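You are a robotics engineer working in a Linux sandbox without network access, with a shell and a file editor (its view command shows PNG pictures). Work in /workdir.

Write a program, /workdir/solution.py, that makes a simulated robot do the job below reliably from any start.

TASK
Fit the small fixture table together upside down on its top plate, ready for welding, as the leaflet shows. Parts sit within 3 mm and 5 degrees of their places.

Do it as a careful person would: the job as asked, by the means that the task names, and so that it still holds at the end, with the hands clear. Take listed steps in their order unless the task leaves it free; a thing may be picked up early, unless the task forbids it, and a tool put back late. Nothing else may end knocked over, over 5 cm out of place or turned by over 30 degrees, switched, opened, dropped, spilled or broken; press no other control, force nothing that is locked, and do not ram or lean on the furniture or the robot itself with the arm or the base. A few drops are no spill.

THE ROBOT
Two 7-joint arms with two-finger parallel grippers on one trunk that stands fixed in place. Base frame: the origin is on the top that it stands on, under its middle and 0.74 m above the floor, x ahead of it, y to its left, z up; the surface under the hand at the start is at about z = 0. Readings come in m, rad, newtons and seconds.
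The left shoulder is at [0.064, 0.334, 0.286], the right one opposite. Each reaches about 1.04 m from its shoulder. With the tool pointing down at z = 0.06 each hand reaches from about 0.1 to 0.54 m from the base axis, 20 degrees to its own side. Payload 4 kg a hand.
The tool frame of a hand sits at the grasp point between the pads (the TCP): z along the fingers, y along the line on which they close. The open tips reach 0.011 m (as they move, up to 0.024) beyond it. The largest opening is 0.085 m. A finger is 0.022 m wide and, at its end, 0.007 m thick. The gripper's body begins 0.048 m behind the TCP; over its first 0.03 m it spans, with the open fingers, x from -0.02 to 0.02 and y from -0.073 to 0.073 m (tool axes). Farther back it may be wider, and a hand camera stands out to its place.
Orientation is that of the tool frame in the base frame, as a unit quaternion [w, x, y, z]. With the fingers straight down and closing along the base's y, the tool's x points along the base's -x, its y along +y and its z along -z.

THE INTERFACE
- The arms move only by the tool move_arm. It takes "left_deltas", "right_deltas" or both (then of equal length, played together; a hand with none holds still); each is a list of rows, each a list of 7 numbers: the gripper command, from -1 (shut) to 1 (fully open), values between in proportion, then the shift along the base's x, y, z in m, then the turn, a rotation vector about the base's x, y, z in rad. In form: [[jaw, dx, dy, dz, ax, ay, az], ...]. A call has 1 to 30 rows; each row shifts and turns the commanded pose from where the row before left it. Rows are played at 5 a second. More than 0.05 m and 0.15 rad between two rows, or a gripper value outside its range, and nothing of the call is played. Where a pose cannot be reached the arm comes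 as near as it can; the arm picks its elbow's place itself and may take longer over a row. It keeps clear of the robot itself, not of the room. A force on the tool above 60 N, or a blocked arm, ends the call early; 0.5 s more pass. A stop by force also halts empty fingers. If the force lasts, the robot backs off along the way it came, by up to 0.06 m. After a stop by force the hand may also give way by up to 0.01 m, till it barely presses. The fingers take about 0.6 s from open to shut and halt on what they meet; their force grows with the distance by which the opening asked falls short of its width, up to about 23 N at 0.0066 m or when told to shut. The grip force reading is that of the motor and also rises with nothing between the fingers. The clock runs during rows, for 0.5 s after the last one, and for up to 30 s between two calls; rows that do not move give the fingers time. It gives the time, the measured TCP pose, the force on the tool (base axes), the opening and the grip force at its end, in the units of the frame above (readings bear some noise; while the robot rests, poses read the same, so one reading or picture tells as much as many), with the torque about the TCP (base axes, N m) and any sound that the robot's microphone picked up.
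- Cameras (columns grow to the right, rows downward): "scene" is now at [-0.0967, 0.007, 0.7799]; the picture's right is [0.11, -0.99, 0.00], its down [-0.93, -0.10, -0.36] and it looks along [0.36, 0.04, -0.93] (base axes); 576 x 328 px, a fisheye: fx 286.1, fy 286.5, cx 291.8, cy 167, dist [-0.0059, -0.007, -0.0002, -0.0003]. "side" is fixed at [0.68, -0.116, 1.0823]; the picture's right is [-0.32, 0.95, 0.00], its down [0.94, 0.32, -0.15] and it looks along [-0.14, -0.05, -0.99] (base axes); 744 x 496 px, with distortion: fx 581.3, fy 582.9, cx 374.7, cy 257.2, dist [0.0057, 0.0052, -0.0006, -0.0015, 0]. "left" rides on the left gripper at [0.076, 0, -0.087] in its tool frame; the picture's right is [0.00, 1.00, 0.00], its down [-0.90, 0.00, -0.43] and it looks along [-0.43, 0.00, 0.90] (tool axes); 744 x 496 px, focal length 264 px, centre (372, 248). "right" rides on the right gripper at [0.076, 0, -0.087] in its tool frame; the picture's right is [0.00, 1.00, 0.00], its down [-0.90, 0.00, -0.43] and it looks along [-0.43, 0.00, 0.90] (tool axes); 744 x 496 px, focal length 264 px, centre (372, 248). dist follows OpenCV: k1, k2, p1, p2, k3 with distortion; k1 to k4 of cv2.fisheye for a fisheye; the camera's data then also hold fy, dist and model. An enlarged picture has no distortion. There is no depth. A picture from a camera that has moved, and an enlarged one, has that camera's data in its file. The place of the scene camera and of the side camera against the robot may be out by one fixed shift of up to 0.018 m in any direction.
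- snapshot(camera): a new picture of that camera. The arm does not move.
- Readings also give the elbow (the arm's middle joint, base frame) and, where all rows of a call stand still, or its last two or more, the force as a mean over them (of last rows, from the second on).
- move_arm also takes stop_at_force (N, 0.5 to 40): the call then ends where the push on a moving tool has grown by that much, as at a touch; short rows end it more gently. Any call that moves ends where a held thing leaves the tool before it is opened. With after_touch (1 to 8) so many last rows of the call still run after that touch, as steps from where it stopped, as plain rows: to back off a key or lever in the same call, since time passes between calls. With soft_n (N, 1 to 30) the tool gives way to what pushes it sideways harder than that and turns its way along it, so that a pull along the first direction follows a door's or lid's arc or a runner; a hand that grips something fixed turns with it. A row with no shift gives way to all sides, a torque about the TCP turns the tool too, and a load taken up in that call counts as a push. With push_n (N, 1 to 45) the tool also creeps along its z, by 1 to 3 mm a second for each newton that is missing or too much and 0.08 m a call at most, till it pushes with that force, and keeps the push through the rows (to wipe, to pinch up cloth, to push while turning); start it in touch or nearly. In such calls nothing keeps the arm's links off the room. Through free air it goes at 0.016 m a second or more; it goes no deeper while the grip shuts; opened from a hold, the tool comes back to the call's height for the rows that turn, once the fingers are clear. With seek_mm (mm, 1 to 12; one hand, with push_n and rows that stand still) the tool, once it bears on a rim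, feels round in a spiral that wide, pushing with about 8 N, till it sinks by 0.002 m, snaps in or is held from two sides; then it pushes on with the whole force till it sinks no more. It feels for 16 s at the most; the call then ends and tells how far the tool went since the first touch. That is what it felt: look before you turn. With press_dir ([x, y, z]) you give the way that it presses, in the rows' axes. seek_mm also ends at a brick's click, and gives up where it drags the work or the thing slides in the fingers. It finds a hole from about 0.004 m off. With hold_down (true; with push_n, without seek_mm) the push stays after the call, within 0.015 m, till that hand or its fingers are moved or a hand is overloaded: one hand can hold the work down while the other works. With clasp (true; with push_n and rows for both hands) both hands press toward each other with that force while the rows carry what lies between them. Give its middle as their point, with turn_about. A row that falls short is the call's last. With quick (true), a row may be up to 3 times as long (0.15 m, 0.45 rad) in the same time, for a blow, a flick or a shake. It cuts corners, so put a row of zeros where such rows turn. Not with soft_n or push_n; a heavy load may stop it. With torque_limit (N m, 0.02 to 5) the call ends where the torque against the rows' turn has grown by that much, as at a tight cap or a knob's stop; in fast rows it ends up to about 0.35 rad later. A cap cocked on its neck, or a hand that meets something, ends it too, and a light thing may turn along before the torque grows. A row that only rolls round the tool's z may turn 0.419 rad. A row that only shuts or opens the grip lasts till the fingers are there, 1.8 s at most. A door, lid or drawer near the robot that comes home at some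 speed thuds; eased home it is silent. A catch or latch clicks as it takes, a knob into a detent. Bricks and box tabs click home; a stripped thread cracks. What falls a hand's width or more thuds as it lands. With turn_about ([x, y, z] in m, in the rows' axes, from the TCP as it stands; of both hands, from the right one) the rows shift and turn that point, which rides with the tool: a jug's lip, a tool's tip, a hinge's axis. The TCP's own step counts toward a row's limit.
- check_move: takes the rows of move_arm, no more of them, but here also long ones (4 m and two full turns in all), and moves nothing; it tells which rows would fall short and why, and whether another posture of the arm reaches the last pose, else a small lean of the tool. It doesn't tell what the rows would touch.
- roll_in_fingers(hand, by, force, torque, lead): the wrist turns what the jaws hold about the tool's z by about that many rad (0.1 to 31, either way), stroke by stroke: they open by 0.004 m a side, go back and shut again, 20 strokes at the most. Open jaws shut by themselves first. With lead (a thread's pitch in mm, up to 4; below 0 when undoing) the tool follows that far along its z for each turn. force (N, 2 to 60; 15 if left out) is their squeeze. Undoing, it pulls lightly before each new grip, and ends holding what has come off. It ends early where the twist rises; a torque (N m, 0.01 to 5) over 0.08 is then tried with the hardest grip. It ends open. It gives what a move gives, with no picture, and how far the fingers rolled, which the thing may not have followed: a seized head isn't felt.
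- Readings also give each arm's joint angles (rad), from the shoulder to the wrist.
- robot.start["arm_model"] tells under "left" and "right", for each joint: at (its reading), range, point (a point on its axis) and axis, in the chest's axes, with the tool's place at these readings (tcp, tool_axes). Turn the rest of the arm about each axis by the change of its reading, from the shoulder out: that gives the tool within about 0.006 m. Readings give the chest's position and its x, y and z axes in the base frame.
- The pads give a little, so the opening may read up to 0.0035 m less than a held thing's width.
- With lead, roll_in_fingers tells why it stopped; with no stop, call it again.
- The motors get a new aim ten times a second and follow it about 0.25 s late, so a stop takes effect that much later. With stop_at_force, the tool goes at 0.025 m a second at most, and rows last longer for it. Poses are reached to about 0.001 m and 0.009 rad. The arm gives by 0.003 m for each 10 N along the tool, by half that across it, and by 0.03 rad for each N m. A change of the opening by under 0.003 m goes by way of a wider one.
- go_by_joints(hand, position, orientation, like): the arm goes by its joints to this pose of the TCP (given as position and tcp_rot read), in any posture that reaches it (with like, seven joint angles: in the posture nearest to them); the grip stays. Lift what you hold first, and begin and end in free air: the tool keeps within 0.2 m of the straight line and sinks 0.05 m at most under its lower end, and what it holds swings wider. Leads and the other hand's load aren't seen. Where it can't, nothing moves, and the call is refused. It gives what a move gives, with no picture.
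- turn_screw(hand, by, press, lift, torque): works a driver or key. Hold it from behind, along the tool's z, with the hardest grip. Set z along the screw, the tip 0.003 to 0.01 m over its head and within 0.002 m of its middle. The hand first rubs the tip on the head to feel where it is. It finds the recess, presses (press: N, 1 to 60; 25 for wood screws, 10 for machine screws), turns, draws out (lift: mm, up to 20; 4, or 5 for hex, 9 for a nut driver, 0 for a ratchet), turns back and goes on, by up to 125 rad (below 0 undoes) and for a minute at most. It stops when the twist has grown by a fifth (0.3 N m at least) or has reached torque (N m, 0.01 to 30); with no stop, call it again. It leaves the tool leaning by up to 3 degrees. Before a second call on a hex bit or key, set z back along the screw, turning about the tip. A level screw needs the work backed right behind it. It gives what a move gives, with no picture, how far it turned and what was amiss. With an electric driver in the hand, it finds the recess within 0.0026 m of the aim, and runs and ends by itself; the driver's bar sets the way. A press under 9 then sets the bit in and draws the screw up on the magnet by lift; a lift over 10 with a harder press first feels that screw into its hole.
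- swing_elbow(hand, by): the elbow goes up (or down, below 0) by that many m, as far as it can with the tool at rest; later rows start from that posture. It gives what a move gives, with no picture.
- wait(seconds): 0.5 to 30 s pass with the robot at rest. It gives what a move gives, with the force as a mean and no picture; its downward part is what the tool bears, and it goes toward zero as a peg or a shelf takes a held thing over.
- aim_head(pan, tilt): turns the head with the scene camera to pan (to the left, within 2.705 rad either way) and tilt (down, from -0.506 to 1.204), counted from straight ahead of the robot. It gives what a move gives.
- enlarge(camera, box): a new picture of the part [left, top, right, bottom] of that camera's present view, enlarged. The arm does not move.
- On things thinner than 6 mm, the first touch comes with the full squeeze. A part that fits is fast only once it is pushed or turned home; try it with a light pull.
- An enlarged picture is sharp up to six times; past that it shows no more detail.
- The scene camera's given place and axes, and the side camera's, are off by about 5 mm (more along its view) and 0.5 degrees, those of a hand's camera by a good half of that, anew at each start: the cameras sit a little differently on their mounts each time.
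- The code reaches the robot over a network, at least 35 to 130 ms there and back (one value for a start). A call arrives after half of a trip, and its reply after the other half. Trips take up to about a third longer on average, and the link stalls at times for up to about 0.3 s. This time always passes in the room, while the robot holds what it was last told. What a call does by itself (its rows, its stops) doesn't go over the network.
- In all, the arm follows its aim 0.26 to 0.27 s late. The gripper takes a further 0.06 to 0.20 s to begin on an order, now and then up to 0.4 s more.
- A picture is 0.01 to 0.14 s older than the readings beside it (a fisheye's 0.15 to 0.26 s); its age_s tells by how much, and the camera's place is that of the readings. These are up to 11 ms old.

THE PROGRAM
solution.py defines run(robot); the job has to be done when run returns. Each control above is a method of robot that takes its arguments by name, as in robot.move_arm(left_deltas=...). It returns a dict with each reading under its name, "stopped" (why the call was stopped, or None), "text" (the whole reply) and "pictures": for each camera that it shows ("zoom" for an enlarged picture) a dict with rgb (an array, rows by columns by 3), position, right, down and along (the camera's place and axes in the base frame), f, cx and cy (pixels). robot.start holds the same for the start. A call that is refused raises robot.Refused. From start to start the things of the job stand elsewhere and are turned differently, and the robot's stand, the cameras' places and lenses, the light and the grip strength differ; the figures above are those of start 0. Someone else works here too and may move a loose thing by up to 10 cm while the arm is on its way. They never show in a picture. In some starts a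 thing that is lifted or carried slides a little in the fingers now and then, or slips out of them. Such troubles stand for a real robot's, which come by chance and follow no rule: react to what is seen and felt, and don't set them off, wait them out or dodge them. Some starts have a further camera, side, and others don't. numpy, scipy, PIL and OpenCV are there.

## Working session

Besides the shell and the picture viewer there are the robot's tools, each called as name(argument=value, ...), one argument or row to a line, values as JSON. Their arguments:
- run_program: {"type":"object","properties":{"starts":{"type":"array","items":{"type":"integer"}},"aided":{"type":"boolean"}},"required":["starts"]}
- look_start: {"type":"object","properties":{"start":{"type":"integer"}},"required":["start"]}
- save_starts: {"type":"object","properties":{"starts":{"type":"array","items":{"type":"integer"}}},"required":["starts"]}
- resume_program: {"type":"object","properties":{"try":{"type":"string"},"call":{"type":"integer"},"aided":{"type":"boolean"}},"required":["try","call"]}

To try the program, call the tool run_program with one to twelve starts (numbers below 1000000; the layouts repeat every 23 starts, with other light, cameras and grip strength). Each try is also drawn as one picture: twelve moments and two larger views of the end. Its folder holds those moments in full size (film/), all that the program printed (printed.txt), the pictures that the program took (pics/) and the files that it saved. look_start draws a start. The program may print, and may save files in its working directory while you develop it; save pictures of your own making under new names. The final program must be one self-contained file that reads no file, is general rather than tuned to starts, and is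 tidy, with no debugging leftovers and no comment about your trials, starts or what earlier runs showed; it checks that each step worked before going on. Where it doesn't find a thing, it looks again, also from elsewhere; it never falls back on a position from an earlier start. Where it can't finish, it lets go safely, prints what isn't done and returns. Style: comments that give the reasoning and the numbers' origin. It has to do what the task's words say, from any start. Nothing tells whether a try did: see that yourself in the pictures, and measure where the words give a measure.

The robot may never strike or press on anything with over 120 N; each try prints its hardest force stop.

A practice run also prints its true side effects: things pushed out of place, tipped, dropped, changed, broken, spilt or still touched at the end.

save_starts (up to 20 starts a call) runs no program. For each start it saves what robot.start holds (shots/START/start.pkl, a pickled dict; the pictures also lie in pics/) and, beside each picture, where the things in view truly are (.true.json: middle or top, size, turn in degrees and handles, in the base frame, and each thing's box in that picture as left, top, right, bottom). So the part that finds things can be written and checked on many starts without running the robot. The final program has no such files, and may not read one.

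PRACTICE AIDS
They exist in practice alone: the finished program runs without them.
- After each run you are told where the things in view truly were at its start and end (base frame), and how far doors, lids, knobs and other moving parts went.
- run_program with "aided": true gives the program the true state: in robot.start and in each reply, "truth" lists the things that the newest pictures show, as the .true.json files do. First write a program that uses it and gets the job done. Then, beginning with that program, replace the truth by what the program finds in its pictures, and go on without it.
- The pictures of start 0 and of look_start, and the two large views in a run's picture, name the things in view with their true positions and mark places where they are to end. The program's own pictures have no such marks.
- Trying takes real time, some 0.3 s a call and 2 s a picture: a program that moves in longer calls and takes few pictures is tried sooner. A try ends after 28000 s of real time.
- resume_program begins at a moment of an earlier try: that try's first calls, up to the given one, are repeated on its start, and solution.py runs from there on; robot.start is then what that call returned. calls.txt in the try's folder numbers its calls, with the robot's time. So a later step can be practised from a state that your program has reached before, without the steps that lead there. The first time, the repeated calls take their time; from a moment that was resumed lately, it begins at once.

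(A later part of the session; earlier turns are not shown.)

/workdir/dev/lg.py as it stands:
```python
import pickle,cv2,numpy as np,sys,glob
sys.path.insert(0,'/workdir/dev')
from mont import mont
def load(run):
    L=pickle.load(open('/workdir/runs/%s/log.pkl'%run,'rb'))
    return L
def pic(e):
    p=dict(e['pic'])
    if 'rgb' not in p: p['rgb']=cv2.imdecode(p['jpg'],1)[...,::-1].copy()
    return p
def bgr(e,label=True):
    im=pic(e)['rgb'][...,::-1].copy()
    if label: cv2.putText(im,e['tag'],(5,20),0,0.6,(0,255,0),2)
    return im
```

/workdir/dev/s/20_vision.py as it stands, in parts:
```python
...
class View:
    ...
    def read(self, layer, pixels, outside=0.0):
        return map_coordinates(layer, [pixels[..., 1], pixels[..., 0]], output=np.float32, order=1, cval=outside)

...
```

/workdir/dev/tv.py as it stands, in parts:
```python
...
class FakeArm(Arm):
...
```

run_program(
  starts=[9,13,16,18,19,23,25,26,27,29,30,34],
  aided=true,
)

```text
start 9: the program ran to its end; ended at 131 s after 61 calls; force stops 0; side effects: slot legs0 on the floor; picture: runs/022_start9/film.png
truly, at the start (base frame, m): long rib middle [0.817, 0.175, 0.024], turned -90.0 degrees; short rib middle [0.217, 0.135, 0.024], turned -90.0 degrees; long rib middle [0.772, 0.175, 0.024], turned -90.0 degrees; short rib middle [0.172, 0.135, 0.024], turned -90.0 degrees; long rib middle [0.727, 0.175, 0.024], turned -90.0 degrees; short rib middle [0.127, 0.135, 0.024], turned -90.0 degrees; long rib middle [0.682, 0.175, 0.024], turned -90.0 degrees; short rib middle [0.082, 0.135, 0.024], turned -90.0 degrees; red leg frame middle [0.55, 0.298, 0.058], turned 171.0 degrees; red leg frame middle [0.24, 0.33, 0.058], turned 169.0 degrees; leaflet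 middle [0.546, -0.158, 0.133], turned -174.0 degrees; slotted top plate middle [0.45, 0.135, 0.003], turned -180.0 degrees
truly, at the end (base frame, m): long rib middle [0.817, 0.175, 0.024], turned -90.0 degrees; short rib middle [0.217, 0.135, 0.024], turned -90.0 degrees; long rib middle [0.772, 0.175, 0.024], turned -90.0 degrees; short rib middle [0.172, 0.135, 0.024], turned -90.0 degrees; long rib middle [0.727, 0.175, 0.024], turned -90.0 degrees; short rib middle [0.127, 0.135, 0.024], turned -90.0 degrees; long rib middle [0.682, 0.175, 0.024], turned -90.0 degrees; short rib middle [0.082, 0.135, 0.024], turned -90.0 degrees; red leg frame middle [0.549, 0.622, -0.725], turned -177.0 degrees; red leg frame middle [0.24, 0.33, 0.058], turned 169.0 degrees; slotted top plate middle [0.45, 0.135, 0.003], turned -180.0 degrees; leaflet middle [0.546, -0.158, 0.133], turned -174.0 degrees
Not done: a part is lost. Not fitted: long rib, long rib, long rib, long rib, short rib, short rib, short rib, short rib, leg frame, leg frame.

start 13: the program ran to its end; ended at 728 s after 408 calls; force stops 0; side effects: none; picture: runs/022_start13/film.png
truly, at the start (base frame, m): long rib middle [0.817, 0.175, 0.024], turned -90.0 degrees; short rib middle [0.217, 0.135, 0.024], turned -90.0 degrees; long rib middle [0.772, 0.175, 0.024], turned -90.0 degrees; short rib middle [0.172, 0.135, 0.024], turned -90.0 degrees; long rib middle [0.727, 0.175, 0.024], turned -90.0 degrees; short rib middle [0.127, 0.135, 0.024], turned -90.0 degrees; long rib middle [0.682, 0.175, 0.024], turned -90.0 degrees; short rib middle [0.082, 0.135, 0.024], turned -90.0 degrees; red leg frame middle [0.497, 0.33, 0.058], turned 16.0 degrees; red leg frame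 middle [0.257, 0.32, 0.058], turned 173.0 degrees; leaflet middle [0.525, -0.165, 0.133], turned 160.0 degrees; slotted top plate middle [0.45, 0.135, 0.003], turned -180.0 degrees
truly, at the end (base frame, m): long rib middle [0.45, 0.227, 0.021], turned -180.0 degrees; short rib middle [0.349, 0.135, 0.021], turned -90.0 degrees; long rib middle [0.45, 0.043, 0.021], turned 0.0 degrees; short rib middle [0.552, 0.135, 0.021], turned -90.0 degrees; long rib middle [0.45, 0.079, 0.021], turned 0.0 degrees; short rib middle [0.313, 0.135, 0.021], turned -90.0 degrees; long rib middle [0.45, 0.192, 0.021], turned 0.0 degrees; short rib middle [0.587, 0.135, 0.021], turned -90.0 degrees; red leg frame middle [0.331, 0.135, 0.063], turned 90.0 degrees; red leg frame middle [0.57, 0.136, 0.063], turned 90.0 degrees; slotted top plate middle [0.45, 0.135, 0.003], turned 180.0 degrees; leaflet middle [0.525, -0.165, 0.133], turned 160.0 degrees
All ten parts are seen at their places.

start 16: the program ran to its end; ended at 351 s after 179 calls; force stops 0; side effects: none; picture: runs/022_start16/film.png
truly, at the start (base frame, m): long rib middle [0.817, 0.175, 0.024], turned -90.0 degrees; short rib middle [0.217, 0.135, 0.024], turned -90.0 degrees; long rib middle [0.772, 0.175, 0.024], turned -90.0 degrees; short rib middle [0.172, 0.135, 0.024], turned -90.0 degrees; long rib middle [0.728, 0.175, 0.024], turned -90.0 degrees; short rib middle [0.127, 0.135, 0.024], turned -90.0 degrees; long rib middle [0.683, 0.175, 0.024], turned -90.0 degrees; short rib middle [0.083, 0.135, 0.024], turned -90.0 degrees; red leg frame middle [0.518, 0.284, 0.058], turned -177.0 degrees; red leg frame middle [0.271, 0.329, 0.058], turned 23.0 degrees; leaflet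 middle [0.392, -0.152, 0.133], turned -179.0 degrees; slotted top plate middle [0.45, 0.135, 0.003], turned -180.0 degrees
truly, at the end (base frame, m): long rib middle [0.594, 0.245, 0.031], turned -140.0 degrees; short rib middle [0.217, 0.135, 0.024], turned -90.0 degrees; long rib middle [0.45, 0.043, 0.021], turned 0.0 degrees; short rib middle [0.172, 0.135, 0.024], turned -90.0 degrees; long rib middle [0.45, 0.198, 0.02], turned 0.0 degrees; short rib middle [0.127, 0.135, 0.024], turned -90.0 degrees; long rib middle [0.45, 0.078, 0.021], turned 0.0 degrees; short rib middle [0.083, 0.135, 0.024], turned -90.0 degrees; red leg frame middle [0.593, -0.004, 0.058], turned 0.0 degrees; red leg frame middle [0.271, 0.329, 0.058], turned 23.0 degrees; slotted top plate middle [0.45, 0.135, 0.003], turned 180.0 degrees; leaflet middle [0.392, -0.152, 0.133], turned -179.0 degrees
Not done: it found no way there; nothing moved. Not fitted: long rib, long rib, short rib, short rib, short rib, short rib, leg frame, leg frame.

start 18: the program ran to its end; ended at 768 s after 451 calls; force stops 0; side effects: none; picture: runs/022_start18/film.png
truly, at the start (base frame, m): long rib middle [0.817, 0.175, 0.024], turned -90.0 degrees; short rib middle [0.217, 0.135, 0.024], turned -90.0 degrees; long rib middle [0.772, 0.175, 0.024], turned -90.0 degrees; short rib middle [0.172, 0.135, 0.024], turned -90.0 degrees; long rib middle [0.728, 0.175, 0.024], turned -90.0 degrees; short rib middle [0.127, 0.135, 0.024], turned -90.0 degrees; long rib middle [0.683, 0.175, 0.024], turned -90.0 degrees; short rib middle [0.083, 0.135, 0.024], turned -90.0 degrees; red leg frame middle [0.516, 0.304, 0.058], turned -162.0 degrees; red leg frame middle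 [0.239, 0.319, 0.058], turned 21.0 degrees; leaflet middle [0.514, -0.188, 0.133], turned 178.0 degrees; slotted top plate middle [0.45, 0.135, 0.003], turned -180.0 degrees
truly, at the end (base frame, m): long rib middle [0.45, 0.227, 0.021], turned -180.0 degrees; short rib middle [0.349, 0.135, 0.021], turned -90.0 degrees; long rib middle [0.45, 0.043, 0.021], turned 0.0 degrees; short rib middle [0.552, 0.135, 0.021], turned -90.0 degrees; long rib middle [0.45, 0.191, 0.021], turned -180.0 degrees; short rib middle [0.313, 0.135, 0.021], turned -90.0 degrees; long rib middle [0.45, 0.078, 0.021], turned -180.0 degrees; short rib middle [0.587, 0.135, 0.021], turned -90.0 degrees; red leg frame middle [0.615, -0.047, 0.015], turned 180.0 degrees; red leg frame middle [0.332, 0.134, 0.063], turned -90.0 degrees; leaflet middle [0.511, -0.208, 0.133], turned 175.0 degrees; slotted top plate middle [0.45, 0.135, 0.003], turned -180.0 degrees
Not done: no leg frame can be gripped. Not fitted: leg frame.

start 19: the program ran to its end; ended at 985 s after 518 calls; force stops 0; side effects: none; picture: runs/022_start19/film.png
truly, at the start (base frame, m): long rib middle [0.817, 0.175, 0.024], turned -90.0 degrees; short rib middle [0.217, 0.135, 0.024], turned -90.0 degrees; long rib middle [0.772, 0.175, 0.024], turned -90.0 degrees; short rib middle [0.172, 0.135, 0.024], turned -90.0 degrees; long rib middle [0.727, 0.175, 0.024], turned -90.0 degrees; short rib middle [0.127, 0.135, 0.024], turned -90.0 degrees; long rib middle [0.682, 0.175, 0.024], turned -90.0 degrees; short rib middle [0.082, 0.135, 0.024], turned -90.0 degrees; red leg frame middle [0.536, 0.32, 0.058], turned -164.0 degrees; red leg frame middle [0.273, 0.301, 0.058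], turned 172.0 degrees; leaflet middle [0.363, -0.138, 0.133], turned 179.0 degrees; slotted top plate middle [0.45, 0.135, 0.003], turned -180.0 degrees
truly, at the end (base frame, m): long rib middle [0.817, 0.175, 0.024], turned -90.0 degrees; short rib middle [0.217, 0.135, 0.024], turned -90.0 degrees; long rib middle [0.774, 0.175, 0.024], turned -90.0 degrees; short rib middle [0.172, 0.135, 0.024], turned -90.0 degrees; long rib middle [0.751, 0.173, 0.02], turned -90.0 degrees; short rib middle [0.127, 0.135, 0.024], turned -90.0 degrees; long rib middle [0.45, 0.078, 0.021], turned 0.0 degrees; short rib middle [0.082, 0.135, 0.024], turned -90.0 degrees; red leg frame middle [0.547, 0.339, 0.058], turned 177.0 degrees; red leg frame middle [0.273, 0.301, 0.058], turned 172.0 degrees; slotted top plate middle [0.45, 0.135, 0.003], turned -180.0 degrees
Not done: too many tries have failed. Not fitted: long rib, long rib, long rib, short rib, short rib, short rib, short rib, leg frame, leg frame.

start 23: the program ran to its end; ended at 715 s after 441 calls; force stops 0; side effects: none; picture: runs/022_start23/film.png
truly, at the start (base frame, m): long rib middle [0.702, -0.454, 0.024], turned -135.0 degrees; short rib middle [0.249, -0.058, 0.024], turned -135.0 degrees; long rib middle [0.67, -0.422, 0.024], turned -135.0 degrees; short rib middle [0.217, -0.026, 0.024], turned -135.0 degrees; long rib middle [0.638, -0.39, 0.024], turned -135.0 degrees; short rib middle [0.186, 0.005, 0.024], turned -135.0 degrees; long rib middle [0.606, -0.359, 0.024], turned -135.0 degrees; short rib middle [0.154, 0.037, 0.024], turned -135.0 degrees; red leg frame middle [0.559, -0.111, 0.058], turned 121.0 degrees; red leg frame middle [0.299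, 0.136, 0.058], turned 120.0 degrees; leaflet middle [0.294, -0.53, 0.133], turned 123.0 degrees; slotted top plate middle [0.414, -0.223, 0.003], turned 135.0 degrees
truly, at the end (base frame, m): long rib middle [0.349, -0.288, 0.021], turned 135.0 degrees; short rib middle [0.486, -0.295, 0.021], turned -135.0 degrees; long rib middle [0.479, -0.158, 0.021], turned 135.0 degrees; short rib middle [0.342, -0.151, 0.021], turned -135.0 degrees; long rib middle [0.374, -0.263, 0.021], turned 135.0 degrees; short rib middle [0.511, -0.319, 0.021], turned -135.0 degrees; long rib middle [0.454, -0.183, 0.021], turned 135.0 degrees; short rib middle [0.317, -0.126, 0.021], turned -135.0 degrees; red leg frame middle [0.498, -0.306, 0.063], turned -135.0 degrees; red leg frame middle [0.33, -0.138, 0.063], turned 45.0 degrees; slotted top plate middle [0.414, -0.223, 0.003], turned 135.0 degrees; leaflet middle [0.294, -0.53, 0.133], turned 123.0 degrees
All ten parts are seen at their places.

start 25: the program ran to its end; ended at 838 s after 474 calls; force stops 0; side effects: none; picture: runs/022_start25/film.png
truly, at the start (base frame, m): long rib middle [0.817, 0.175, 0.024], turned -90.0 degrees; short rib middle [0.217, 0.135, 0.024], turned -90.0 degrees; long rib middle [0.772, 0.175, 0.024], turned -90.0 degrees; short rib middle [0.172, 0.135, 0.024], turned -90.0 degrees; long rib middle [0.728, 0.175, 0.024], turned -90.0 degrees; short rib middle [0.127, 0.135, 0.024], turned -90.0 degrees; long rib middle [0.683, 0.175, 0.024], turned -90.0 degrees; short rib middle [0.083, 0.135, 0.024], turned -90.0 degrees; red leg frame middle [0.527, 0.341, 0.058], turned 163.0 degrees; red leg frame middle [0.233, 0.323, 0.058], turned 161.0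 degrees; leaflet middle [0.381, -0.136, 0.133], turned 170.0 degrees; slotted top plate middle [0.45, 0.135, 0.003], turned -180.0 degrees
truly, at the end (base frame, m): long rib middle [0.45, 0.227, 0.021], turned 180.0 degrees; short rib middle [0.349, 0.135, 0.021], turned -90.0 degrees; long rib middle [0.45, 0.043, 0.021], turned 0.0 degrees; short rib middle [0.551, 0.135, 0.021], turned -90.0 degrees; long rib middle [0.45, 0.191, 0.021], turned 0.0 degrees; short rib middle [0.313, 0.135, 0.021], turned -90.0 degrees; long rib middle [0.45, 0.078, 0.021], turned 0.0 degrees; short rib middle [0.587, 0.135, 0.021], turned -90.0 degrees; red leg frame middle [0.331, 0.134, 0.063], turned 90.0 degrees; red leg frame middle [0.569, 0.135, 0.063], turned 90.0 degrees; slotted top plate middle [0.45, 0.135, 0.003], turned 180.0 degrees; leaflet middle [0.381, -0.136, 0.133], turned 170.0 degrees
All ten parts are seen at their places.

start 26: the simulator could not run this start; take another

start 27: the program ran to its end; ended at 2 s after 2 calls; force stops 0; side effects: none; picture: runs/022_start27/film.png
truly, at the start (base frame, m): long rib middle [0.817, 0.175, 0.024], turned -90.0 degrees; short rib middle [0.217, 0.135, 0.024], turned -90.0 degrees; long rib middle [0.772, 0.175, 0.024], turned -90.0 degrees; short rib middle [0.172, 0.135, 0.024], turned -90.0 degrees; long rib middle [0.728, 0.175, 0.024], turned -90.0 degrees; short rib middle [0.127, 0.135, 0.024], turned -90.0 degrees; long rib middle [0.683, 0.175, 0.024], turned -90.0 degrees; short rib middle [0.083, 0.135, 0.024], turned -90.0 degrees; red leg frame middle [0.503, 0.317, 0.058], turned 178.0 degrees; red leg frame middle [0.226, 0.281, 0.058], turned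 174.0 degrees; leaflet middle [0.452, -0.182, 0.133], turned -169.0 degrees; slotted top plate middle [0.45, 0.135, 0.003], turned -180.0 degrees
truly, at the end (base frame, m): long rib middle [0.817, 0.175, 0.024], turned -90.0 degrees; short rib middle [0.217, 0.135, 0.024], turned -90.0 degrees; long rib middle [0.772, 0.175, 0.024], turned -90.0 degrees; short rib middle [0.172, 0.135, 0.024], turned -90.0 degrees; long rib middle [0.728, 0.175, 0.024], turned -90.0 degrees; short rib middle [0.127, 0.135, 0.024], turned -90.0 degrees; long rib middle [0.683, 0.175, 0.024], turned -90.0 degrees; short rib middle [0.083, 0.135, 0.024], turned -90.0 degrees; red leg frame middle [0.503, 0.317, 0.058], turned 178.0 degrees; red leg frame middle [0.226, 0.281, 0.058], turned 174.0 degrees; leaflet middle [0.452, -0.182, 0.133], turned -169.0 degrees; slotted top plate middle [0.45, 0.135, 0.003], turned -180.0 degrees
Not done: it found no way there; nothing moved. Not fitted: long rib, long rib, long rib, long rib, short rib, short rib, short rib, short rib, leg frame, leg frame.

start 29: the program ran to its end; ended at 783 s after 447 calls; force stops 0; side effects: none; picture: runs/022_start29/film.png
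truly, at the start (base frame, m): long rib middle [0.817, 0.175, 0.024], turned -90.0 degrees; short rib middle [0.217, 0.135, 0.024], turned -90.0 degrees; long rib middle [0.772, 0.175, 0.024], turned -90.0 degrees; short rib middle [0.172, 0.135, 0.024], turned -90.0 degrees; long rib middle [0.728, 0.175, 0.024], turned -90.0 degrees; short rib middle [0.127, 0.135, 0.024], turned -90.0 degrees; long rib middle [0.683, 0.175, 0.024], turned -90.0 degrees; short rib middle [0.083, 0.135, 0.024], turned -90.0 degrees; red leg frame middle [0.538, 0.317, 0.058], turned 158.0 degrees; red leg frame middle [0.276, 0.301, 0.058], turned -164.0 degrees; leaflet middle [0.492, -0.154, 0.133], turned -171.0 degrees; slotted top plate middle [0.45, 0.135, 0.003], turned -180.0 degrees
truly, at the end (base frame, m): long rib middle [0.45, 0.227, 0.021], turned 0.0 degrees; short rib middle [0.349, 0.135, 0.021], turned -90.0 degrees; long rib middle [0.45, 0.043, 0.021], turned 0.0 degrees; short rib middle [0.552, 0.135, 0.021], turned -90.0 degrees; long rib middle [0.45, 0.192, 0.021], turned 0.0 degrees; short rib middle [0.313, 0.135, 0.021], turned -90.0 degrees; long rib middle [0.45, 0.079, 0.021], turned 0.0 degrees; short rib middle [0.587, 0.135, 0.021], turned 90.0 degrees; red leg frame middle [0.302, -0.028, 0.04], turned 104.0 degrees; red leg frame middle [0.276, 0.301, 0.058], turned -164.0 degrees; leaflet middle [0.504, -0.181, 0.133], turned -164.0 degrees; slotted top plate middle [0.45, 0.135, 0.003], turned -180.0 degrees
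Not done: it found no way there; nothing moved. Not fitted: leg frame, leg frame.

start 30: the program ran to its end; ended at 586 s after 351 calls; force stops 0; side effects: none; picture: runs/022_start30/film.png
truly, at the start (base frame, m): long rib middle [0.182, -0.065, 0.024], turned 135.0 degrees; short rib middle [0.578, 0.387, 0.024], turned 135.0 degrees; long rib middle [0.214, -0.034, 0.024], turned 135.0 degrees; short rib middle [0.61, 0.419, 0.024], turned 135.0 degrees; long rib middle [0.246, -0.002, 0.024], turned 135.0 degrees; short rib middle [0.642, 0.451, 0.024], turned 135.0 degrees; long rib middle [0.278, 0.03, 0.024], turned 135.0 degrees; short rib middle [0.674, 0.483, 0.024], turned 135.0 degrees; red leg frame middle [0.543, 0.117, 0.058], turned -130.0 degrees; red leg frame middle [0.755, 0.314, 0.058], turned 55.0 degrees; slotted top plate middle [0.414, 0.223, 0.003], turned 45.0 degrees; leaflet middle [0.287, 0.526, 0.133], turned 31.0 degrees
truly, at the end (base frame, m): long rib middle [0.349, 0.288, 0.021], turned -135.0 degrees; short rib middle [0.342, 0.151, 0.021], turned 135.0 degrees; long rib middle [0.374, 0.263, 0.021], turned -135.0 degrees; short rib middle [0.486, 0.294, 0.021], turned 135.0 degrees; long rib middle [0.454, 0.183, 0.021], turned -135.0 degrees; short rib middle [0.317, 0.126, 0.021], turned 135.0 degrees; long rib middle [0.479, 0.158, 0.021], turned -135.0 degrees; short rib middle [0.511, 0.32, 0.021], turned 135.0 degrees; red leg frame middle [0.329, 0.139, 0.063], turned 135.0 degrees; red leg frame middle [0.497, 0.307, 0.063], turned -45.0 degrees; slotted top plate middle [0.414, 0.223, 0.003], turned 45.0 degrees; leaflet middle [0.287, 0.526, 0.133], turned 31.0 degrees
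All ten parts are seen at their places.

start 34: the simulator could not run this start; take another
```

```bash
cd /workdir; cat /tmp/s1.txt | cut -c1-200; cat runs/022_start27/trace.txt | cut -c1-200; cat runs/022_start27/calls.txt | cut -c1-250; for s in 16 29; do echo == $s; grep -B7 -m1 REFUSED runs/022_start$s/trace.txt | cut -c1-230; done; echo == 9; head -40 runs/022_start9/trace.txt | grep -A12 "next_plan" | cut -c1-200
```

```text
561 020_start12 8 (0.410 0.168 0.056 y-47 t90) False side NO PLAN 8 cpu 0
567 020_start5 8 (0.363 0.223 0.056 y45 t90) False side NO PLAN 8 cpu 3
bad 2 of 100 [561, 567]
   0.0 c1 #0  > survey
   1.6 c1 #1   REFUSED go_by_joints it found no way there; nothing moved
   1.6 c1 #1   ! survey Refused('it found no way there; nothing moved') 
   1.6 c1 #1  END
1 1.6 s move_arm
== 16
 337.0 c72 #172     > let_go 0.05
 339.4 c72 #174    < next_plan PLAN long rib@(0.5933 0.2432 0.0300 y41.0 t101) [side cost 0.00 tool-tilt 14 roll 76] goal (0.4501 0.1348 0.0070 y0.0 t90) cpu 0.7
 339.4 c72 #174   > advance PLAN long rib@(0.5933 0.2432 0.0300 y41.0 t101) [side cost 0.00 tool-tilt 14 roll 76] goal (0.4501 0.1348 0.0070 y0.0 t90) 1
 339.4 c72 #174    > inspect PLAN long rib@(0.5933 0.2432 0.0300 y41.0 t101) [side cost 0.00 tool-tilt 14 roll 76] goal (0.4501 0.1348 0.0070 y0.0 t90)
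 339.4 c72 #174     > both_sides (0.5933 0.2432 0.0300 y41.0 t101)
 349.1 c73 #176          move [] pos-aim [ 30.3 -21.5 -17.4] z 206.9 F [-0.2 -0.7  0.2] o 85.1  ['left hand out of reach, approached as far as the arm can: row 5 (row 5: joint 5, 7 at its ']
 350.5 c73 #177          move [] pos-aim [ -0.6  -2.9 -62. ] z 268.0 F [ 0.8  0.2 -0.2] o 85.1  ['left hand out of reach, approached as far as the arm can: row 4 (row 4: joint 5, 7 at its ']
 350.5 c73 #177        REFUSED go_by_joints it found no way there; nothing moved
== 29
 750.1 c124 #435    < inspect True cpu 2.4
 750.1 c124 #435    > pick leg frame@(0.3601 0.0414 0.0503 y119.9 t71) [side cost 0.00 tool-tilt 22 roll -68]
 758.3 c124 #437       move ['stop_at_force'] pos-aim [-1.1  1.6 -0.3] z 72.2 F [0.  0.1 1. ] o 51.0  
 760.7 c124 #439    < pick True vs truth [-0.9 -0.1 -0.1] yaw -0.2 tilt 71.4/71
 760.7 c124 #439    > set_down (0.2400 -0.0788 0.0575 y-89.9 t0) 0.05
 760.7 c127 #439      < route legs 3 height 0.275 cpu 2.4
 766.9 c127 #440        move [] pos-aim [-44.4  52.2 139.5] z 274.5 F [ 0.3  0.1 -4.6] o 30.1  ['left hand out of reach, approached as far as the arm can: row 14 (row 14: the arm would me']
 768.0 c127 #441      REFUSED go_by_joints it found no way there; nothing moved
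== 9
  57.4 c19 #30    < next_plan PLAN leg frame@(0.5495 0.2988 0.0575 y171.0 t0) [top cost 0.00 tool-tilt 0 roll 0] goal (0.5495 0.3438 0.0575 y0.0 t0) cpu 0.1
  57.4 c19 #30   > advance PLAN leg frame@(0.5495 0.2988 0.0575 y171.0 t0) [top cost 0.00 tool-tilt 0 roll 0] goal (0.5495 0.3438 0.0575 y0.0 t0) 0
  57.4 c19 #30    > inspect PLAN leg frame@(0.5495 0.2988 0.0575 y171.0 t0) [top cost 0.00 tool-tilt 0 roll 0] goal (0.5495 0.3438 0.0575 y0.0 t0)
  78.3 c19 #33      picture 8
  78.3 c19 #33     < measure 1.00 leg frame@(0.5496 0.2985 0.0576 y171.1 t0) vs truth [ 0.5 -0.4 -0.4] yaw 0.1 tilt 0.0/0 1.00 1.00 1.00
  78.3 c19 #33    < inspect True 
  78.3 c19 #33    > pick leg frame@(0.5496 0.2985 0.0576 y171.1 t0) [top cost 0.00 tool-tilt 0 roll 0]
  82.3 c19 #35       move ['stop_at_force'] pos-aim [ 1.3  0.4 -0.3] z 102.8 F [-0.4  0.1 -0.1] o 51.5  
  85.4 c19 #37    < pick True vs truth [ 0.2 -0.1  0.1] yaw 0.1 tilt 0.1/0
  85.4 c19 #37    > set_down (0.5495 0.3438 0.0575 y0.0 t0) 0.05
  87.3 c19 #38      ! travel Dropped() 
```

save_starts(
  starts=[27,26,34],
)

```text
shots/27: start.pkl, pics/000_scene.true.json, pics/000_right.true.json, pics/000_left.true.json, pics/000_side.true.json
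shots/26: start.pkl, pics/000_scene.true.json, pics/000_right.true.json, pics/000_left.true.json, pics/000_side.true.json
shots/34: start.pkl, pics/000_scene.true.json, pics/000_right.true.json, pics/000_left.true.json, pics/000_side.true.json
```

```bash
cd /workdir; cat > /tmp/a.py <<'E'
exec(open('/workdir/dev/tv.py').read())
for n in list(range(0,25,3))+[26,27,34]:
    st=pickle.load(open('shots/%d/start.pkl'%n,'rb'))
    print(n,*[(np.array(st[h+'_position']),np.array(st[h+'_joint angles'])) for h in ('left','right')])
a=FakeArm(st,'left'); print(a.limits)
for run in ('022_start16','022_start29'):
    H=pickle.load(open('runs/%s/hist.pkl'%run,'rb'))
    for name,stack,r in H[-7:]:
        if 'left_position' in r: print(run,name,stack[-2:],np.array(r['left_position']),np.array(r['left_joint angles']),np.array(r['left_elbow']),[l[:330] for l in r['text'].split('\n') if 'reach' in l])
E
python /tmp/a.py | sed 's/array//g'
```

```text
0 (([ 0.54, -0.09,  0.28]), ([ 0.73,  0.86,  0.06,  0.61, -0.04,  1.67,  2.44])) (([ 0.46, -0.59,  0.25]), ([-0.31,  0.47,  0.43,  1.46, -0.2 ,  1.25, -2.38]))
3 (([0.51, 0.38, 0.26]), ([ 0.53,  0.53,  1.04,  1.54, -0.46,  1.34, -2.59])) (([ 0.38, -0.03,  0.31]), ([ 0.7 ,  0.31, -0.08,  1.47,  0.02,  1.37,  2.36]))
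6 (([0.5 , 0.44, 0.32]), ([ 0.29,  0.41,  0.81,  1.43, -0.29,  1.43, -2.62])) (([ 0.38, -0.01,  0.3 ]), ([ 0.77,  0.34, -0.02,  1.46,  0.01,  1.34,  2.35]))
9 (([0.43, 0.33, 0.25]), ([-0.92,  0.63, -1.45,  1.79,  0.65,  1.32,  2.45])) (([ 0.46, -0.06,  0.27]), ([ 0.37,  0.47, -0.36,  1.42,  0.17,  1.29,  2.4 ]))
12 (([0.52, 0.36, 0.31]), ([ 0.63,  0.52,  1.14,  1.43, -0.47,  1.49, -2.64])) (([ 0.37, -0.05,  0.34]), ([ 0.57,  0.26, -0.2 ,  1.45,  0.05,  1.44,  2.37]))
15 (([0.51, 0.36, 0.3 ]), ([ 0.52,  0.44,  0.92,  1.46, -0.35,  1.41, -2.73])) (([ 0.37, -0.04,  0.31]), ([ 0.66,  0.29, -0.11,  1.49,  0.03,  1.36,  2.37]))
18 (([0.52, 0.51, 0.29]), ([ 0.11,  0.54,  0.84,  1.33, -0.4 ,  1.45, -2.44])) (([ 0.38, -0.01,  0.3 ]), ([ 0.78,  0.35, -0.01,  1.44,  0.  ,  1.35,  2.35]))
21 (([0.44, 0.32, 0.34]), ([-0.9 ,  0.58, -1.55,  1.55,  0.58,  1.57,  2.49])) (([ 0.45, -0.07,  0.24]), ([ 0.32,  0.48, -0.41,  1.49,  0.2 ,  1.21,  2.39]))
24 (([0.5 , 0.44, 0.31]), ([ 0.44,  0.53,  1.15,  1.43, -0.48,  1.49, -2.45])) (([ 0.38, -0.02,  0.31]), ([ 0.73,  0.32, -0.05,  1.46,  0.02,  1.36,  2.36]))
26 (([0.52, 0.36, 0.31]), ([ 0.38,  0.4 ,  0.66,  1.43, -0.25,  1.4 , -2.85])) (([ 0.45, -0.09,  0.32]), ([ 0.32,  0.39, -0.35,  1.36,  0.13,  1.41,  2.47]))
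27 (([0.48, 0.42, 0.25]), ([ 0.56,  0.52,  1.18,  1.67, -0.5 ,  1.29, -2.42])) (([ 0.37, -0.06,  0.32]), ([ 0.52,  0.26, -0.25,  1.52,  0.07,  1.36,  2.37]))
34 (([0.46, 0.29, 0.26]), ([-0.72,  0.59, -1.31,  1.67,  0.59,  1.34,  2.45])) (([ 0.45, -0.1 ,  0.31]), ([ 0.16,  0.4 , -0.55,  1.42,  0.21,  1.38,  2.43]))
[[-3.05 -2.2  -3.05  0.03 -3.05 -2.04 -3.05]
 [ 3.05  2.2   3.05  2.53  3.05  2.04  3.05]]
022_start16 move_arm ['advance', 'set_down'] [0.62 0.01 0.1 ] [-0.46  1.68 -1.09  1.27  2.63 -0.87  0.67] [0.43 0.53 0.24] []
022_start16 move_arm ['set_down', 'let_go'] [0.62 0.01 0.1 ] [-0.46  1.68 -1.09  1.28  2.63 -0.86  0.67] [0.44 0.53 0.24] []
022_start16 move_arm ['set_down', 'let_go'] [0.62 0.05 0.1 ] [-0.53  1.67 -1.05  1.27  2.64 -0.95  0.67] [0.42 0.55 0.25] []
022_start16 move_arm ['look', 'travel'] [0.6  0.18 0.2 ] [ 0.59  1.08  0.73  0.63  2.86 -1.89  2.7 ] [0.37 0.13 0.48] []
022_start16 move_arm ['look', 'travel'] [0.6  0.2  0.21] [ 0.56  0.86  0.47  0.95  3.06 -1.58  3.06] [0.34 0.16 0.56] ['left hand out of reach, approached as far as the arm can: row 5 (row 5: joint 5, 7 at its end (1 is at the shoulder); short by 0.007 m and 0.122 rad)']
022_start16 move_arm ['look', 'travel'] [0.6  0.2  0.27] [ 0.55  0.81  0.48  0.85  3.07 -1.71  3.06] [0.32 0.18 0.58] ['left hand out of reach, approached as far as the arm can: row 4 (row 4: joint 5, 7 at its end (1 is at the shoulder); short by 0.01 m and 0.017 rad)']
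022_start16 move_arm ['withdraw'] [0.6  0.2  0.27] [ 0.55  0.81  0.48  0.85  3.07 -1.71  3.06] [0.33 0.17 0.57] []
022_start29 move_arm ['set_down', 'travel'] [ 0.28 -0.03  0.27] [-1.17 -0.62 -2.67  1.87  0.95  1.22 -0.71] [-0.05  0.11  0.63] ["left hand out of reach, approached as far as the arm can: row 14 (row 14: the arm would meet the robot's body; short by 0.01 m and 0.07 rad)"]
022_start29 move_arm ['set_down', 'travel'] [ 0.28 -0.03  0.33] [-1.11 -0.53 -2.58  1.81  0.93  1.29 -0.56] [-0.05  0.14  0.65] []
022_start29 move_arm ['withdraw', 'lower'] [ 0.28 -0.04  0.18] [-1.37 -0.79 -2.95  1.93  1.08  1.22 -1.02] [-0.02  0.04  0.58] []
022_start29 move_arm ['withdraw', 'lower'] [ 0.28 -0.03  0.11] [-1.44 -0.96 -3.06  1.92  1.16  1.2  -1.21] [-0.   -0.01  0.53] []
022_start29 move_arm ['lower', 'let_go'] [ 0.28 -0.03  0.11] [-1.44 -0.96 -3.05  1.92  1.16  1.2  -1.21] [-0.   -0.01  0.53] []
022_start29 move_arm ['lower', 'let_go'] [ 0.28 -0.04  0.11] [-1.44 -0.96 -3.06  1.91  1.15  1.2  -1.21] [-0.   -0.01  0.53] ["left hand out of reach, approached as far as the arm can: row 1 (row 1: the arm would meet the robot's body; short by 0.014 m and 0.0 rad)"]
022_start29 move_arm ['withdraw'] [ 0.28 -0.04  0.27] [-1.2  -0.61 -2.71  1.87  0.97  1.24 -0.72] [-0.05  0.11  0.63] []
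```

View /workdir/runs/022_start27/film.png

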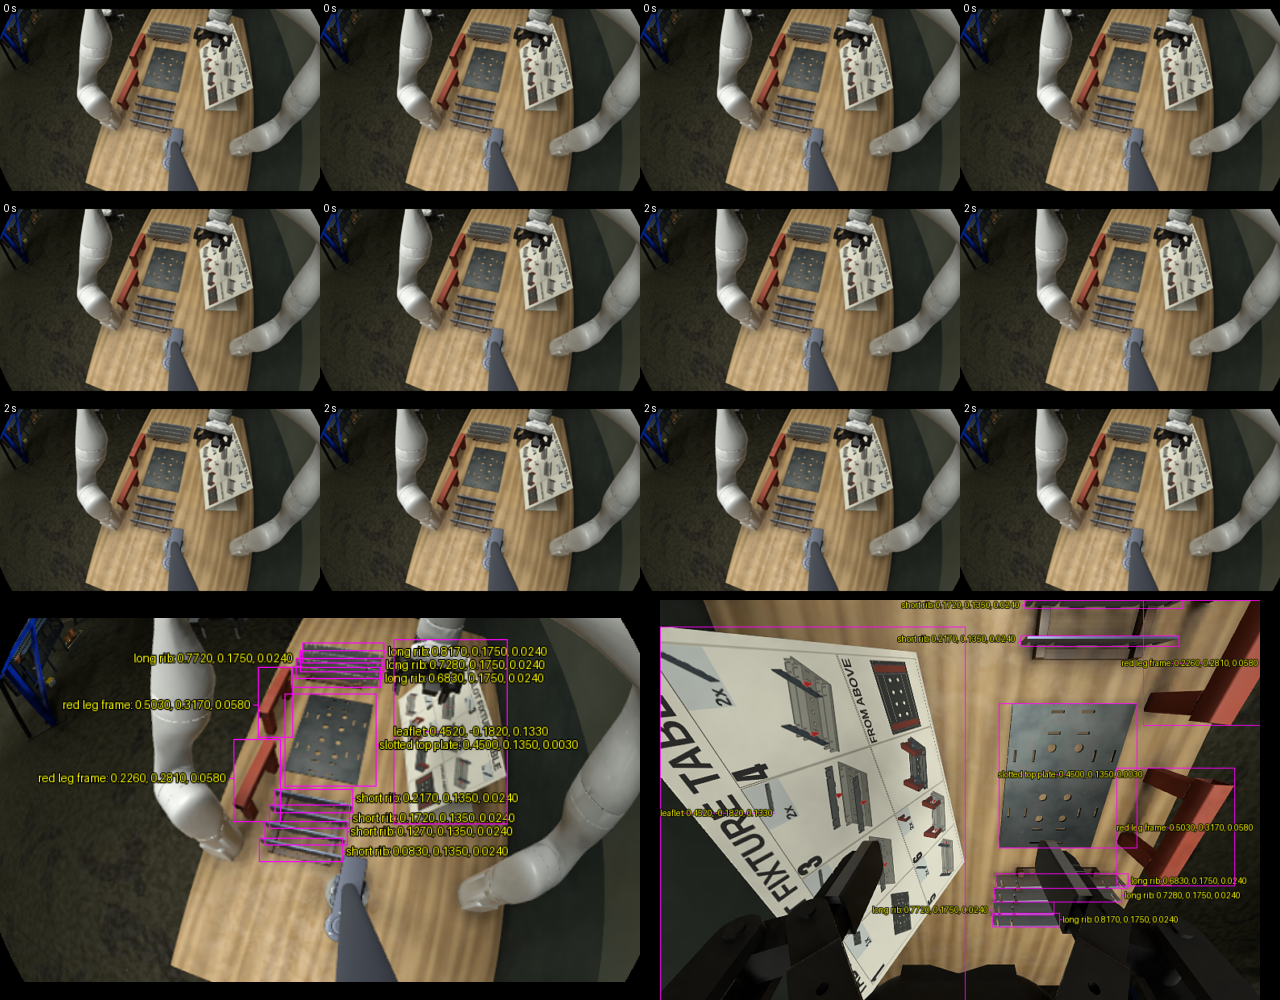

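```bash
cd /workdir; python dev/brief.py 022 | cut -c1-420; grep -E "< next_plan|< measure_anew|< inspect" runs/022_start19/trace.txt | sed -n '9,17p' | cut -c1-220
```

```text
022_start9 | 0#30 aside !!drop#38 LOST#39 !!assemble GiveUp('a part is lost') #60 END t131.1 cpu33
022_start13 | 0#28 aside HOOK leg f 3/7#35 !!drop#36 LOST#37 fallenl | 0#46 HOOK long  2/15#53 !!drop#54 LOST#55 fallenl | 0#64 HOOK long  4/13#74 !!drop#75 LOST#76 fallenl | 0#86 aside | 0#101 w1 | 1#124 aside | 1#139 anew w0 | 2#176 w2 | 3#201 w1 | 4#224 w2 | 5#248 w0 | 6#270 w0 | 7#293 w3 | 8#319 HOOK leg f 4/27#326 !!drop#327 LOST#328 JOINTS#337 fallenl | 8#340 aside | 8#355 w0 | 9#378 w5 END t727.6 cpu105
022_start16 | 0#28 aside HOOK leg f 3/6#35 !!drop#36 LOST#37 fallenl | 0#47 w0 | 1#69 w1 | 2#93 w0 | 3#115 HOOK long  9/15#123 !!drop#124 LOST#125 fallenl doubt doubt | 1#141 aside HOOK leg f 4/14#148 !!drop#149 LOST#150 fallenl | 1#159 aside | 1#174 REFUSED go_by_joints it found no way there; nothing moved#177 !!advance Refused('it found no way there; nothing moved') []#177 !!assemble Refused('it found no way there;
022_start18 | 0#28 aside | 0#39 w1 | 1#62 HOOK long  13/29#69 !!drop#70 LOST#71 fallenl doubt doubt | 0#87 aside | 0#101 LOST#107 fallenl moved#117 | 0#117 aside HOOK leg f 8/14#124 !!drop#125 LOST#126 fallenl | 0#136 aside HOOK leg f 5/8#146 !!drop#147 MOVED leaflet [0.514, -0.188, 0.133] [0.511, -0.208, 0.133] 178.0 175.0#148 LOST#148 fallenl | 0#157 aside | 0#172 caught w9 | 1#206 aside | 1#222 anew w1 | 2#260 w0 
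022_start19 | 0#28 aside HOOK leg f 5/7#35 !!drop#36 LOST#37 fallenl | 0#46 w0 | 1#69 HOOK long  5/29#76 !!drop#77 LOST#78 fallenl | 1#87 aside | 1#102 HOOK long  2/30#116 !!drop#118 LOST#119 fallenl | 1#131 BLOCKED#142 | 1#142 LOST#150 fallenl moved#161 | 1#161 JOINTS#164 LOST#173 fallenl moved#183 | 1#183 DRAG#189 | 1#195 BLOCKED#205 | 1#205 BLOCKED#216 | 1#216 DRAG#223 | 1#229 BLOCKED#235 | 1#235 BLOCKED#241 | 1#2
022_start23 noview#16 | 0#26 aside | 0#37 w4 | 1#63 w3 | 2#89 w4 | 3#115 HOOK long  5/16#122 !!drop#123 LOST#124 fallenl | 3#134 HOOK long  8/15#148 !!drop#149 LOST#150 fallenl doubt doubt | 1#165 aside | 1#180 aside | 1#192 anew w3 | 3#233 aside | 3#248 anew w4 | 4#290 w0 | 5#312 w0 | 6#334 HOOK short 14/16#341 !!drop#342 LOST#343 fallens | 7#352 w0 | 8#374 w1 | 9#399 HOOK leg f 5/14#407 !!drop#408 LOST#409 noview#4
022_start25 | 0#28 w2 | 1#52 w0 | 2#75 HOOK long  11/16#82 !!drop#83 LOST#84 fallenl doubt doubt | 0#99 aside | 0#114 anew w1 | 2#148 aside HOOK long  14/22#159 JOINTS#162 | 2#166 anew HOOK long  3/5#191 !!drop#192 LOST#193 fallenl | 2#226 LOST#232 fallenl moved#254 | 2#254 anew w0 | 3#287 w0 | 4#309 w0 | 5#331 w2 | 6#355 w0 | 7#377 w0 | 8#400 HOOK leg f 9/13#407 !!drop#408 LOST#409 fallenl | 8#418 anew w0 | 9#451 w0
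022_start26 | 0#28 aside | 0#39 w1 | 1#62 w2 | 2#87 w0 | 3#109 caught w9 | 4#143 w0 | 5#165 w0 | 6#187 HOOK short 4/7#194 !!drop#195 LOST#196 fallens | 6#205 DRAG#212 | 6#218 | 6#224 DRAG#231 | 6#237 aside | 6#252 HOOK short 6/13#266 !!drop#267 LOST#268 fallens | 6#278 DRAG#284 | 6#290 | 6#296 DRAG#302 | 6#308 | 6#314 DRAG#320 | 6#326 JOINTS#329 | 6#335 DRAG#341 | 6#347 | 6#353 DRAG#359 | 6#365 JOINTS#368 | 6#374 DRA
022_start27 REFUSED go_by_joints it found no way there; nothing moved#1 !!survey Refused('it found no way there; nothing moved') #1 END t1.6 cpu1
022_start29 | 0#28 w1 | 1#51 w1 | 2#74 w1 | 3#97 HOOK long  11/15#104 !!drop#105 LOST#106 fallenl doubt doubt | 1#121 aside | 1#132 aside | 1#148 anew w1 | 3#182 aside | 3#197 anew w1 | 4#235 w1 | 5#258 w0 | 6#280 w0 | 7#302 HOOK short 12/15#309 !!drop#310 LOST#311 fallens | 7#321 DRAG#327 | 7#333 aside | 7#348 anew w0 | 8#387 HOOK leg f 9/16#395 !!drop#396 LOST#397 fallenl | 8#407 aside HOOK leg f 7/16#417 !!drop#41
022_start30 noview#16 | 0#25 aside HOOK leg f 3/5#32 !!drop#33 LOST#34 fallenl | 0#43 HOOK long  7/15#50 !!drop#51 LOST#52 fallenl | 0#61 aside HOOK long  11/22#72 JOINTS#75 | 0#79 aside | 0#91 w0 | 1#113 w0 | 2#136 aside | 2#151 anew w0 | 3#190 w1 | 4#215 w0 | 5#237 w0 | 6#259 w0 | 7#281 w2 | 8#306 w0 | 9#328 w0 END t585.8 cpu70
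022_start34 | 0#28 aside HOOK leg f 16/29#35 !!drop#36 LOST#37 fallenl | 0#46 aside HOOK leg f 1/9#56 !!drop#57 LOST#58 fallenl | 0#67 aside | 0#81 HOOK long  10/21#89 !!drop#90 LOST#91 fallenl | 0#100 aside | 0#115 w9F anew w6 | 1#170 aside | 1#186 anew w0 | 2#224 caught w17 | 3#267 w9F anew w0 | 4#317 w2 | 5#341 !!drop#349 LOST#350 fallens | 5#360 anew w1 | 6#396 w0 | 7#418 w9F anew w9F w2 | 8#484 HOOK leg f 4/12#4
 191.3 c47 #93    < inspect True cpu 2.9
 211.6 c47 #102    < next_plan PLAN long rib@(0.7276 0.1753 0.0200 y-90.0 t90) [top cost 6.00 tool-tilt 56 roll 56] goal (0.4494 0.1916 0.0210 y0.1 t0) cpu 0.0
 219.4 c50 #108     < measure_anew True long rib@(0.7270 0.1746 0.0200 y-89.9 t90) vs truth [-0.6 -1.  -0. ] yaw 0.1 tilt 90.0/90
 219.4 c50 #108    < inspect True cpu 3.1
 265.4 c63 #131    < next_plan PLAN long rib@(0.7657 0.1780 0.0323 y90.0 t37) [top cost 7.00 tool-tilt 3 roll 3] goal (0.4496 0.1916 0.0210 y0.0 t0) cpu 0.0
 286.3 c66 #139     < measure_anew True long rib@(0.7648 0.1782 0.0329 y90.2 t26) vs truth [-0.2 -0.2  0.9] yaw 0.2 tilt 26.2/34
 286.3 c66 #139    < inspect True cpu 3.1
 296.3 c66 #142    < next_plan PLAN long rib@(0.7648 0.1782 0.0329 y90.2 t26) [top cost 5.00 tool-tilt 2 roll 2] goal (0.4496 0.1916 0.0210 y0.0 t0) cpu 0.1
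 308.6 c69 #150     < measure_anew False long rib@(0.7664 0.1752 0.0269 y90.0 t34) vs truth [-0.2 -7.6  2.9] yaw 0.0 tilt 33.5/9
```

```bash
cd /workdir; grep -E "HOOK|MOVED|< next_plan|< lie_of" runs/022_start18/trace.txt | tail -9 | cut -c1-200;  grep -E "HOOK|MOVED|< next_plan|< lie_of|! advance" runs/022_start29/trace.txt | tail -9 | cut -c1-200; grep -E "HOOK|MOVED|< next_plan|< lie_of" runs/022_start16/trace.txt | tail -12 | cut -c1-200
```

```text
 617.1 c104 #352    < next_plan PLAN short rib@(0.1271 0.1348 0.0238 y90.0 t0) [top cost 0.40 tool-tilt 11 roll 0] goal (0.3130 0.1347 0.0212 y-89.9 t0) cpu 0.5
 649.6 c106 #376    < next_plan PLAN short rib@(0.0821 0.1348 0.0240 y90.0 t0) [top cost 0.40 tool-tilt 11 roll 0] goal (0.5868 0.1350 0.0213 y-90.0 t0) cpu 0.6
 684.7 c109 #399    < next_plan PLAN leg frame@(0.2386 0.3194 0.0576 y21.0 t0) [top cost 0.50 tool-tilt 14 roll -0] goal (0.3307 0.1348 0.0629 y-89.9 t0) cpu 0.3
 718.4 c111 #422    < next_plan None cpu 0.4
 731.9 c117 #432      < lie_of 0.96 leg frame@(0.6146 -0.0897 -0.0273 y179.7 t0) vs truth [  0.4  42.7 -42.3] yaw -0.3 tilt 0.2/90 cpu 4.5
 731.9 c117 #432    < next_plan None cpu 0.0
 745.8 c124 #441      < lie_of 0.96 leg frame@(0.6147 -0.0900 -0.0273 y179.9 t1) vs truth [  0.3  43.  -42.3] yaw -0.1 tilt 0.8/90 cpu 4.9
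 745.8 c124 #441    < next_plan None cpu 0.0
 759.9 c131 #450      < lie_of 0.95 leg frame@(0.6143 -0.0886 -0.0272 y179.6 t1) vs truth [  0.7  41.6 -42.2] yaw -0.4 tilt 1.4/90 cpu 5.7
 672.8 c95 #407     < lie_of 0.96 leg frame@(0.4465 0.0767 0.0428 y117.9 t65) vs truth [-1.4  0.2 -0.2] yaw -0.1 tilt 64.9/64 cpu 8.2
 672.8 c102 #407    < next_plan PLAN leg frame@(0.4465 0.0767 0.0428 y117.9 t65) [side cost 1.60 tool-tilt 26 roll -65] goal (0.2065 0.0767 0.0575 y-59.9 t0) cpu 6.9
 706.1 c106 #417      HOOK leg f 7/16
 711.4 c106 #418    ! advance Dropped() [([0.359, 0.042, 0.05], 120.0, 71), ([0.276, 0.301, 0.058], -164.0, 0)]
 729.7 c116 #429     < lie_of 0.94 leg frame@(0.3600 0.0412 0.0505 y119.9 t72) vs truth [-1.2 -0.4  0.5] yaw -0.1 tilt 71.9/71 cpu 8.3
 729.7 c122 #429    < next_plan PLAN leg frame@(0.3600 0.0412 0.0505 y119.9 t72) [side cost 0.00 tool-tilt 22 roll -68] goal (0.2400 -0.0788 0.0575 y-89.9 t0) cpu 5.9
 768.0 c127 #441    ! advance Refused('it found no way there; nothing moved') [([0.276, -0.033, 0.288], 101.0, 23), ([0.276, 0.301, 0.058], -164.0, 0)]
 778.7 c127 #443    MOVED leaflet [0.492, -0.154, 0.133] [0.498, -0.17, 0.133] -171.0 -167.0
 779.7 c127 #444     MOVED leaflet [0.498, -0.17, 0.133] [0.504, -0.181, 0.133] -167.0 -164.0
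  94.7 c28 #47     < lie_of 0.96 leg frame@(0.5280 0.3205 0.0577 y0.2 t0) vs truth [ 0.   0.5 -0.3] yaw 0.2 tilt 0.1/0 cpu 9.6
  94.7 c29 #47    < next_plan PLAN long rib@(0.6826 0.1745 0.0239 y90.0 t0) [top cost 0.00 tool-tilt 0 roll 0] goal (0.4502 0.0781 0.0209 y-0.1 t0) cpu 0.2
 136.3 c31 #69    < next_plan PLAN long rib@(0.7276 0.1745 0.0239 y90.0 t0) [top cost 0.00 tool-tilt 0 roll 0] goal (0.4502 0.1911 0.0209 y-0.0 t0) cpu 0.3
 173.4 c34 #93    < next_plan PLAN long rib@(0.7726 0.1745 0.0239 y90.0 t0) [top cost 0.50 tool-tilt 3 roll 3] goal (0.4502 0.0425 0.0209 y-0.0 t0) cpu 0.2
 204.7 c36 #115    < next_plan PLAN long rib@(0.8176 0.1745 0.0239 y90.0 t0) [top cost 2.20 tool-tilt 21 roll -7] goal (0.4502 0.2264 0.0210 y-0.0 t0) cpu 0.1
 221.1 c37 #123      HOOK long  9/15
 239.2 c50 #134     < lie_of 0.88 long rib@(0.5933 0.2432 0.0300 y41.0 t101) vs truth [ 0.4 -0.6 -1. ] yaw 0.0 tilt 100.7/101 cpu 12.4
 260.1 c53 #141    < next_plan PLAN leg frame@(0.5280 0.3205 0.0577 y0.2 t0) [top cost 0.00 tool-tilt 0 roll -0] goal (0.5280 -0.0095 0.0575 y-0.0 t0) cpu 0.1
 273.3 c53 #148      HOOK leg f 4/14
 289.1 c62 #159     < lie_of 0.97 leg frame@(0.4750 0.3236 0.0175 y22.7 t93) vs truth [0.2 0.4 0.5] yaw -0.3 tilt 92.6/92 cpu 8.1
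 289.1 c66 #159    < next_plan PLAN leg frame@(0.4750 0.3236 0.0175 y22.7 t93) [side cost 1.00 tool-tilt 3 roll -87] goal (0.5950 -0.0064 0.0575 y-180.0 t0) cpu 3.8
 339.4 c72 #174    < next_plan PLAN long rib@(0.5933 0.2432 0.0300 y41.0 t101) [side cost 0.00 tool-tilt 14 roll 76] goal (0.4501 0.1348 0.0070 y0.0 t90) cpu 0.7
```

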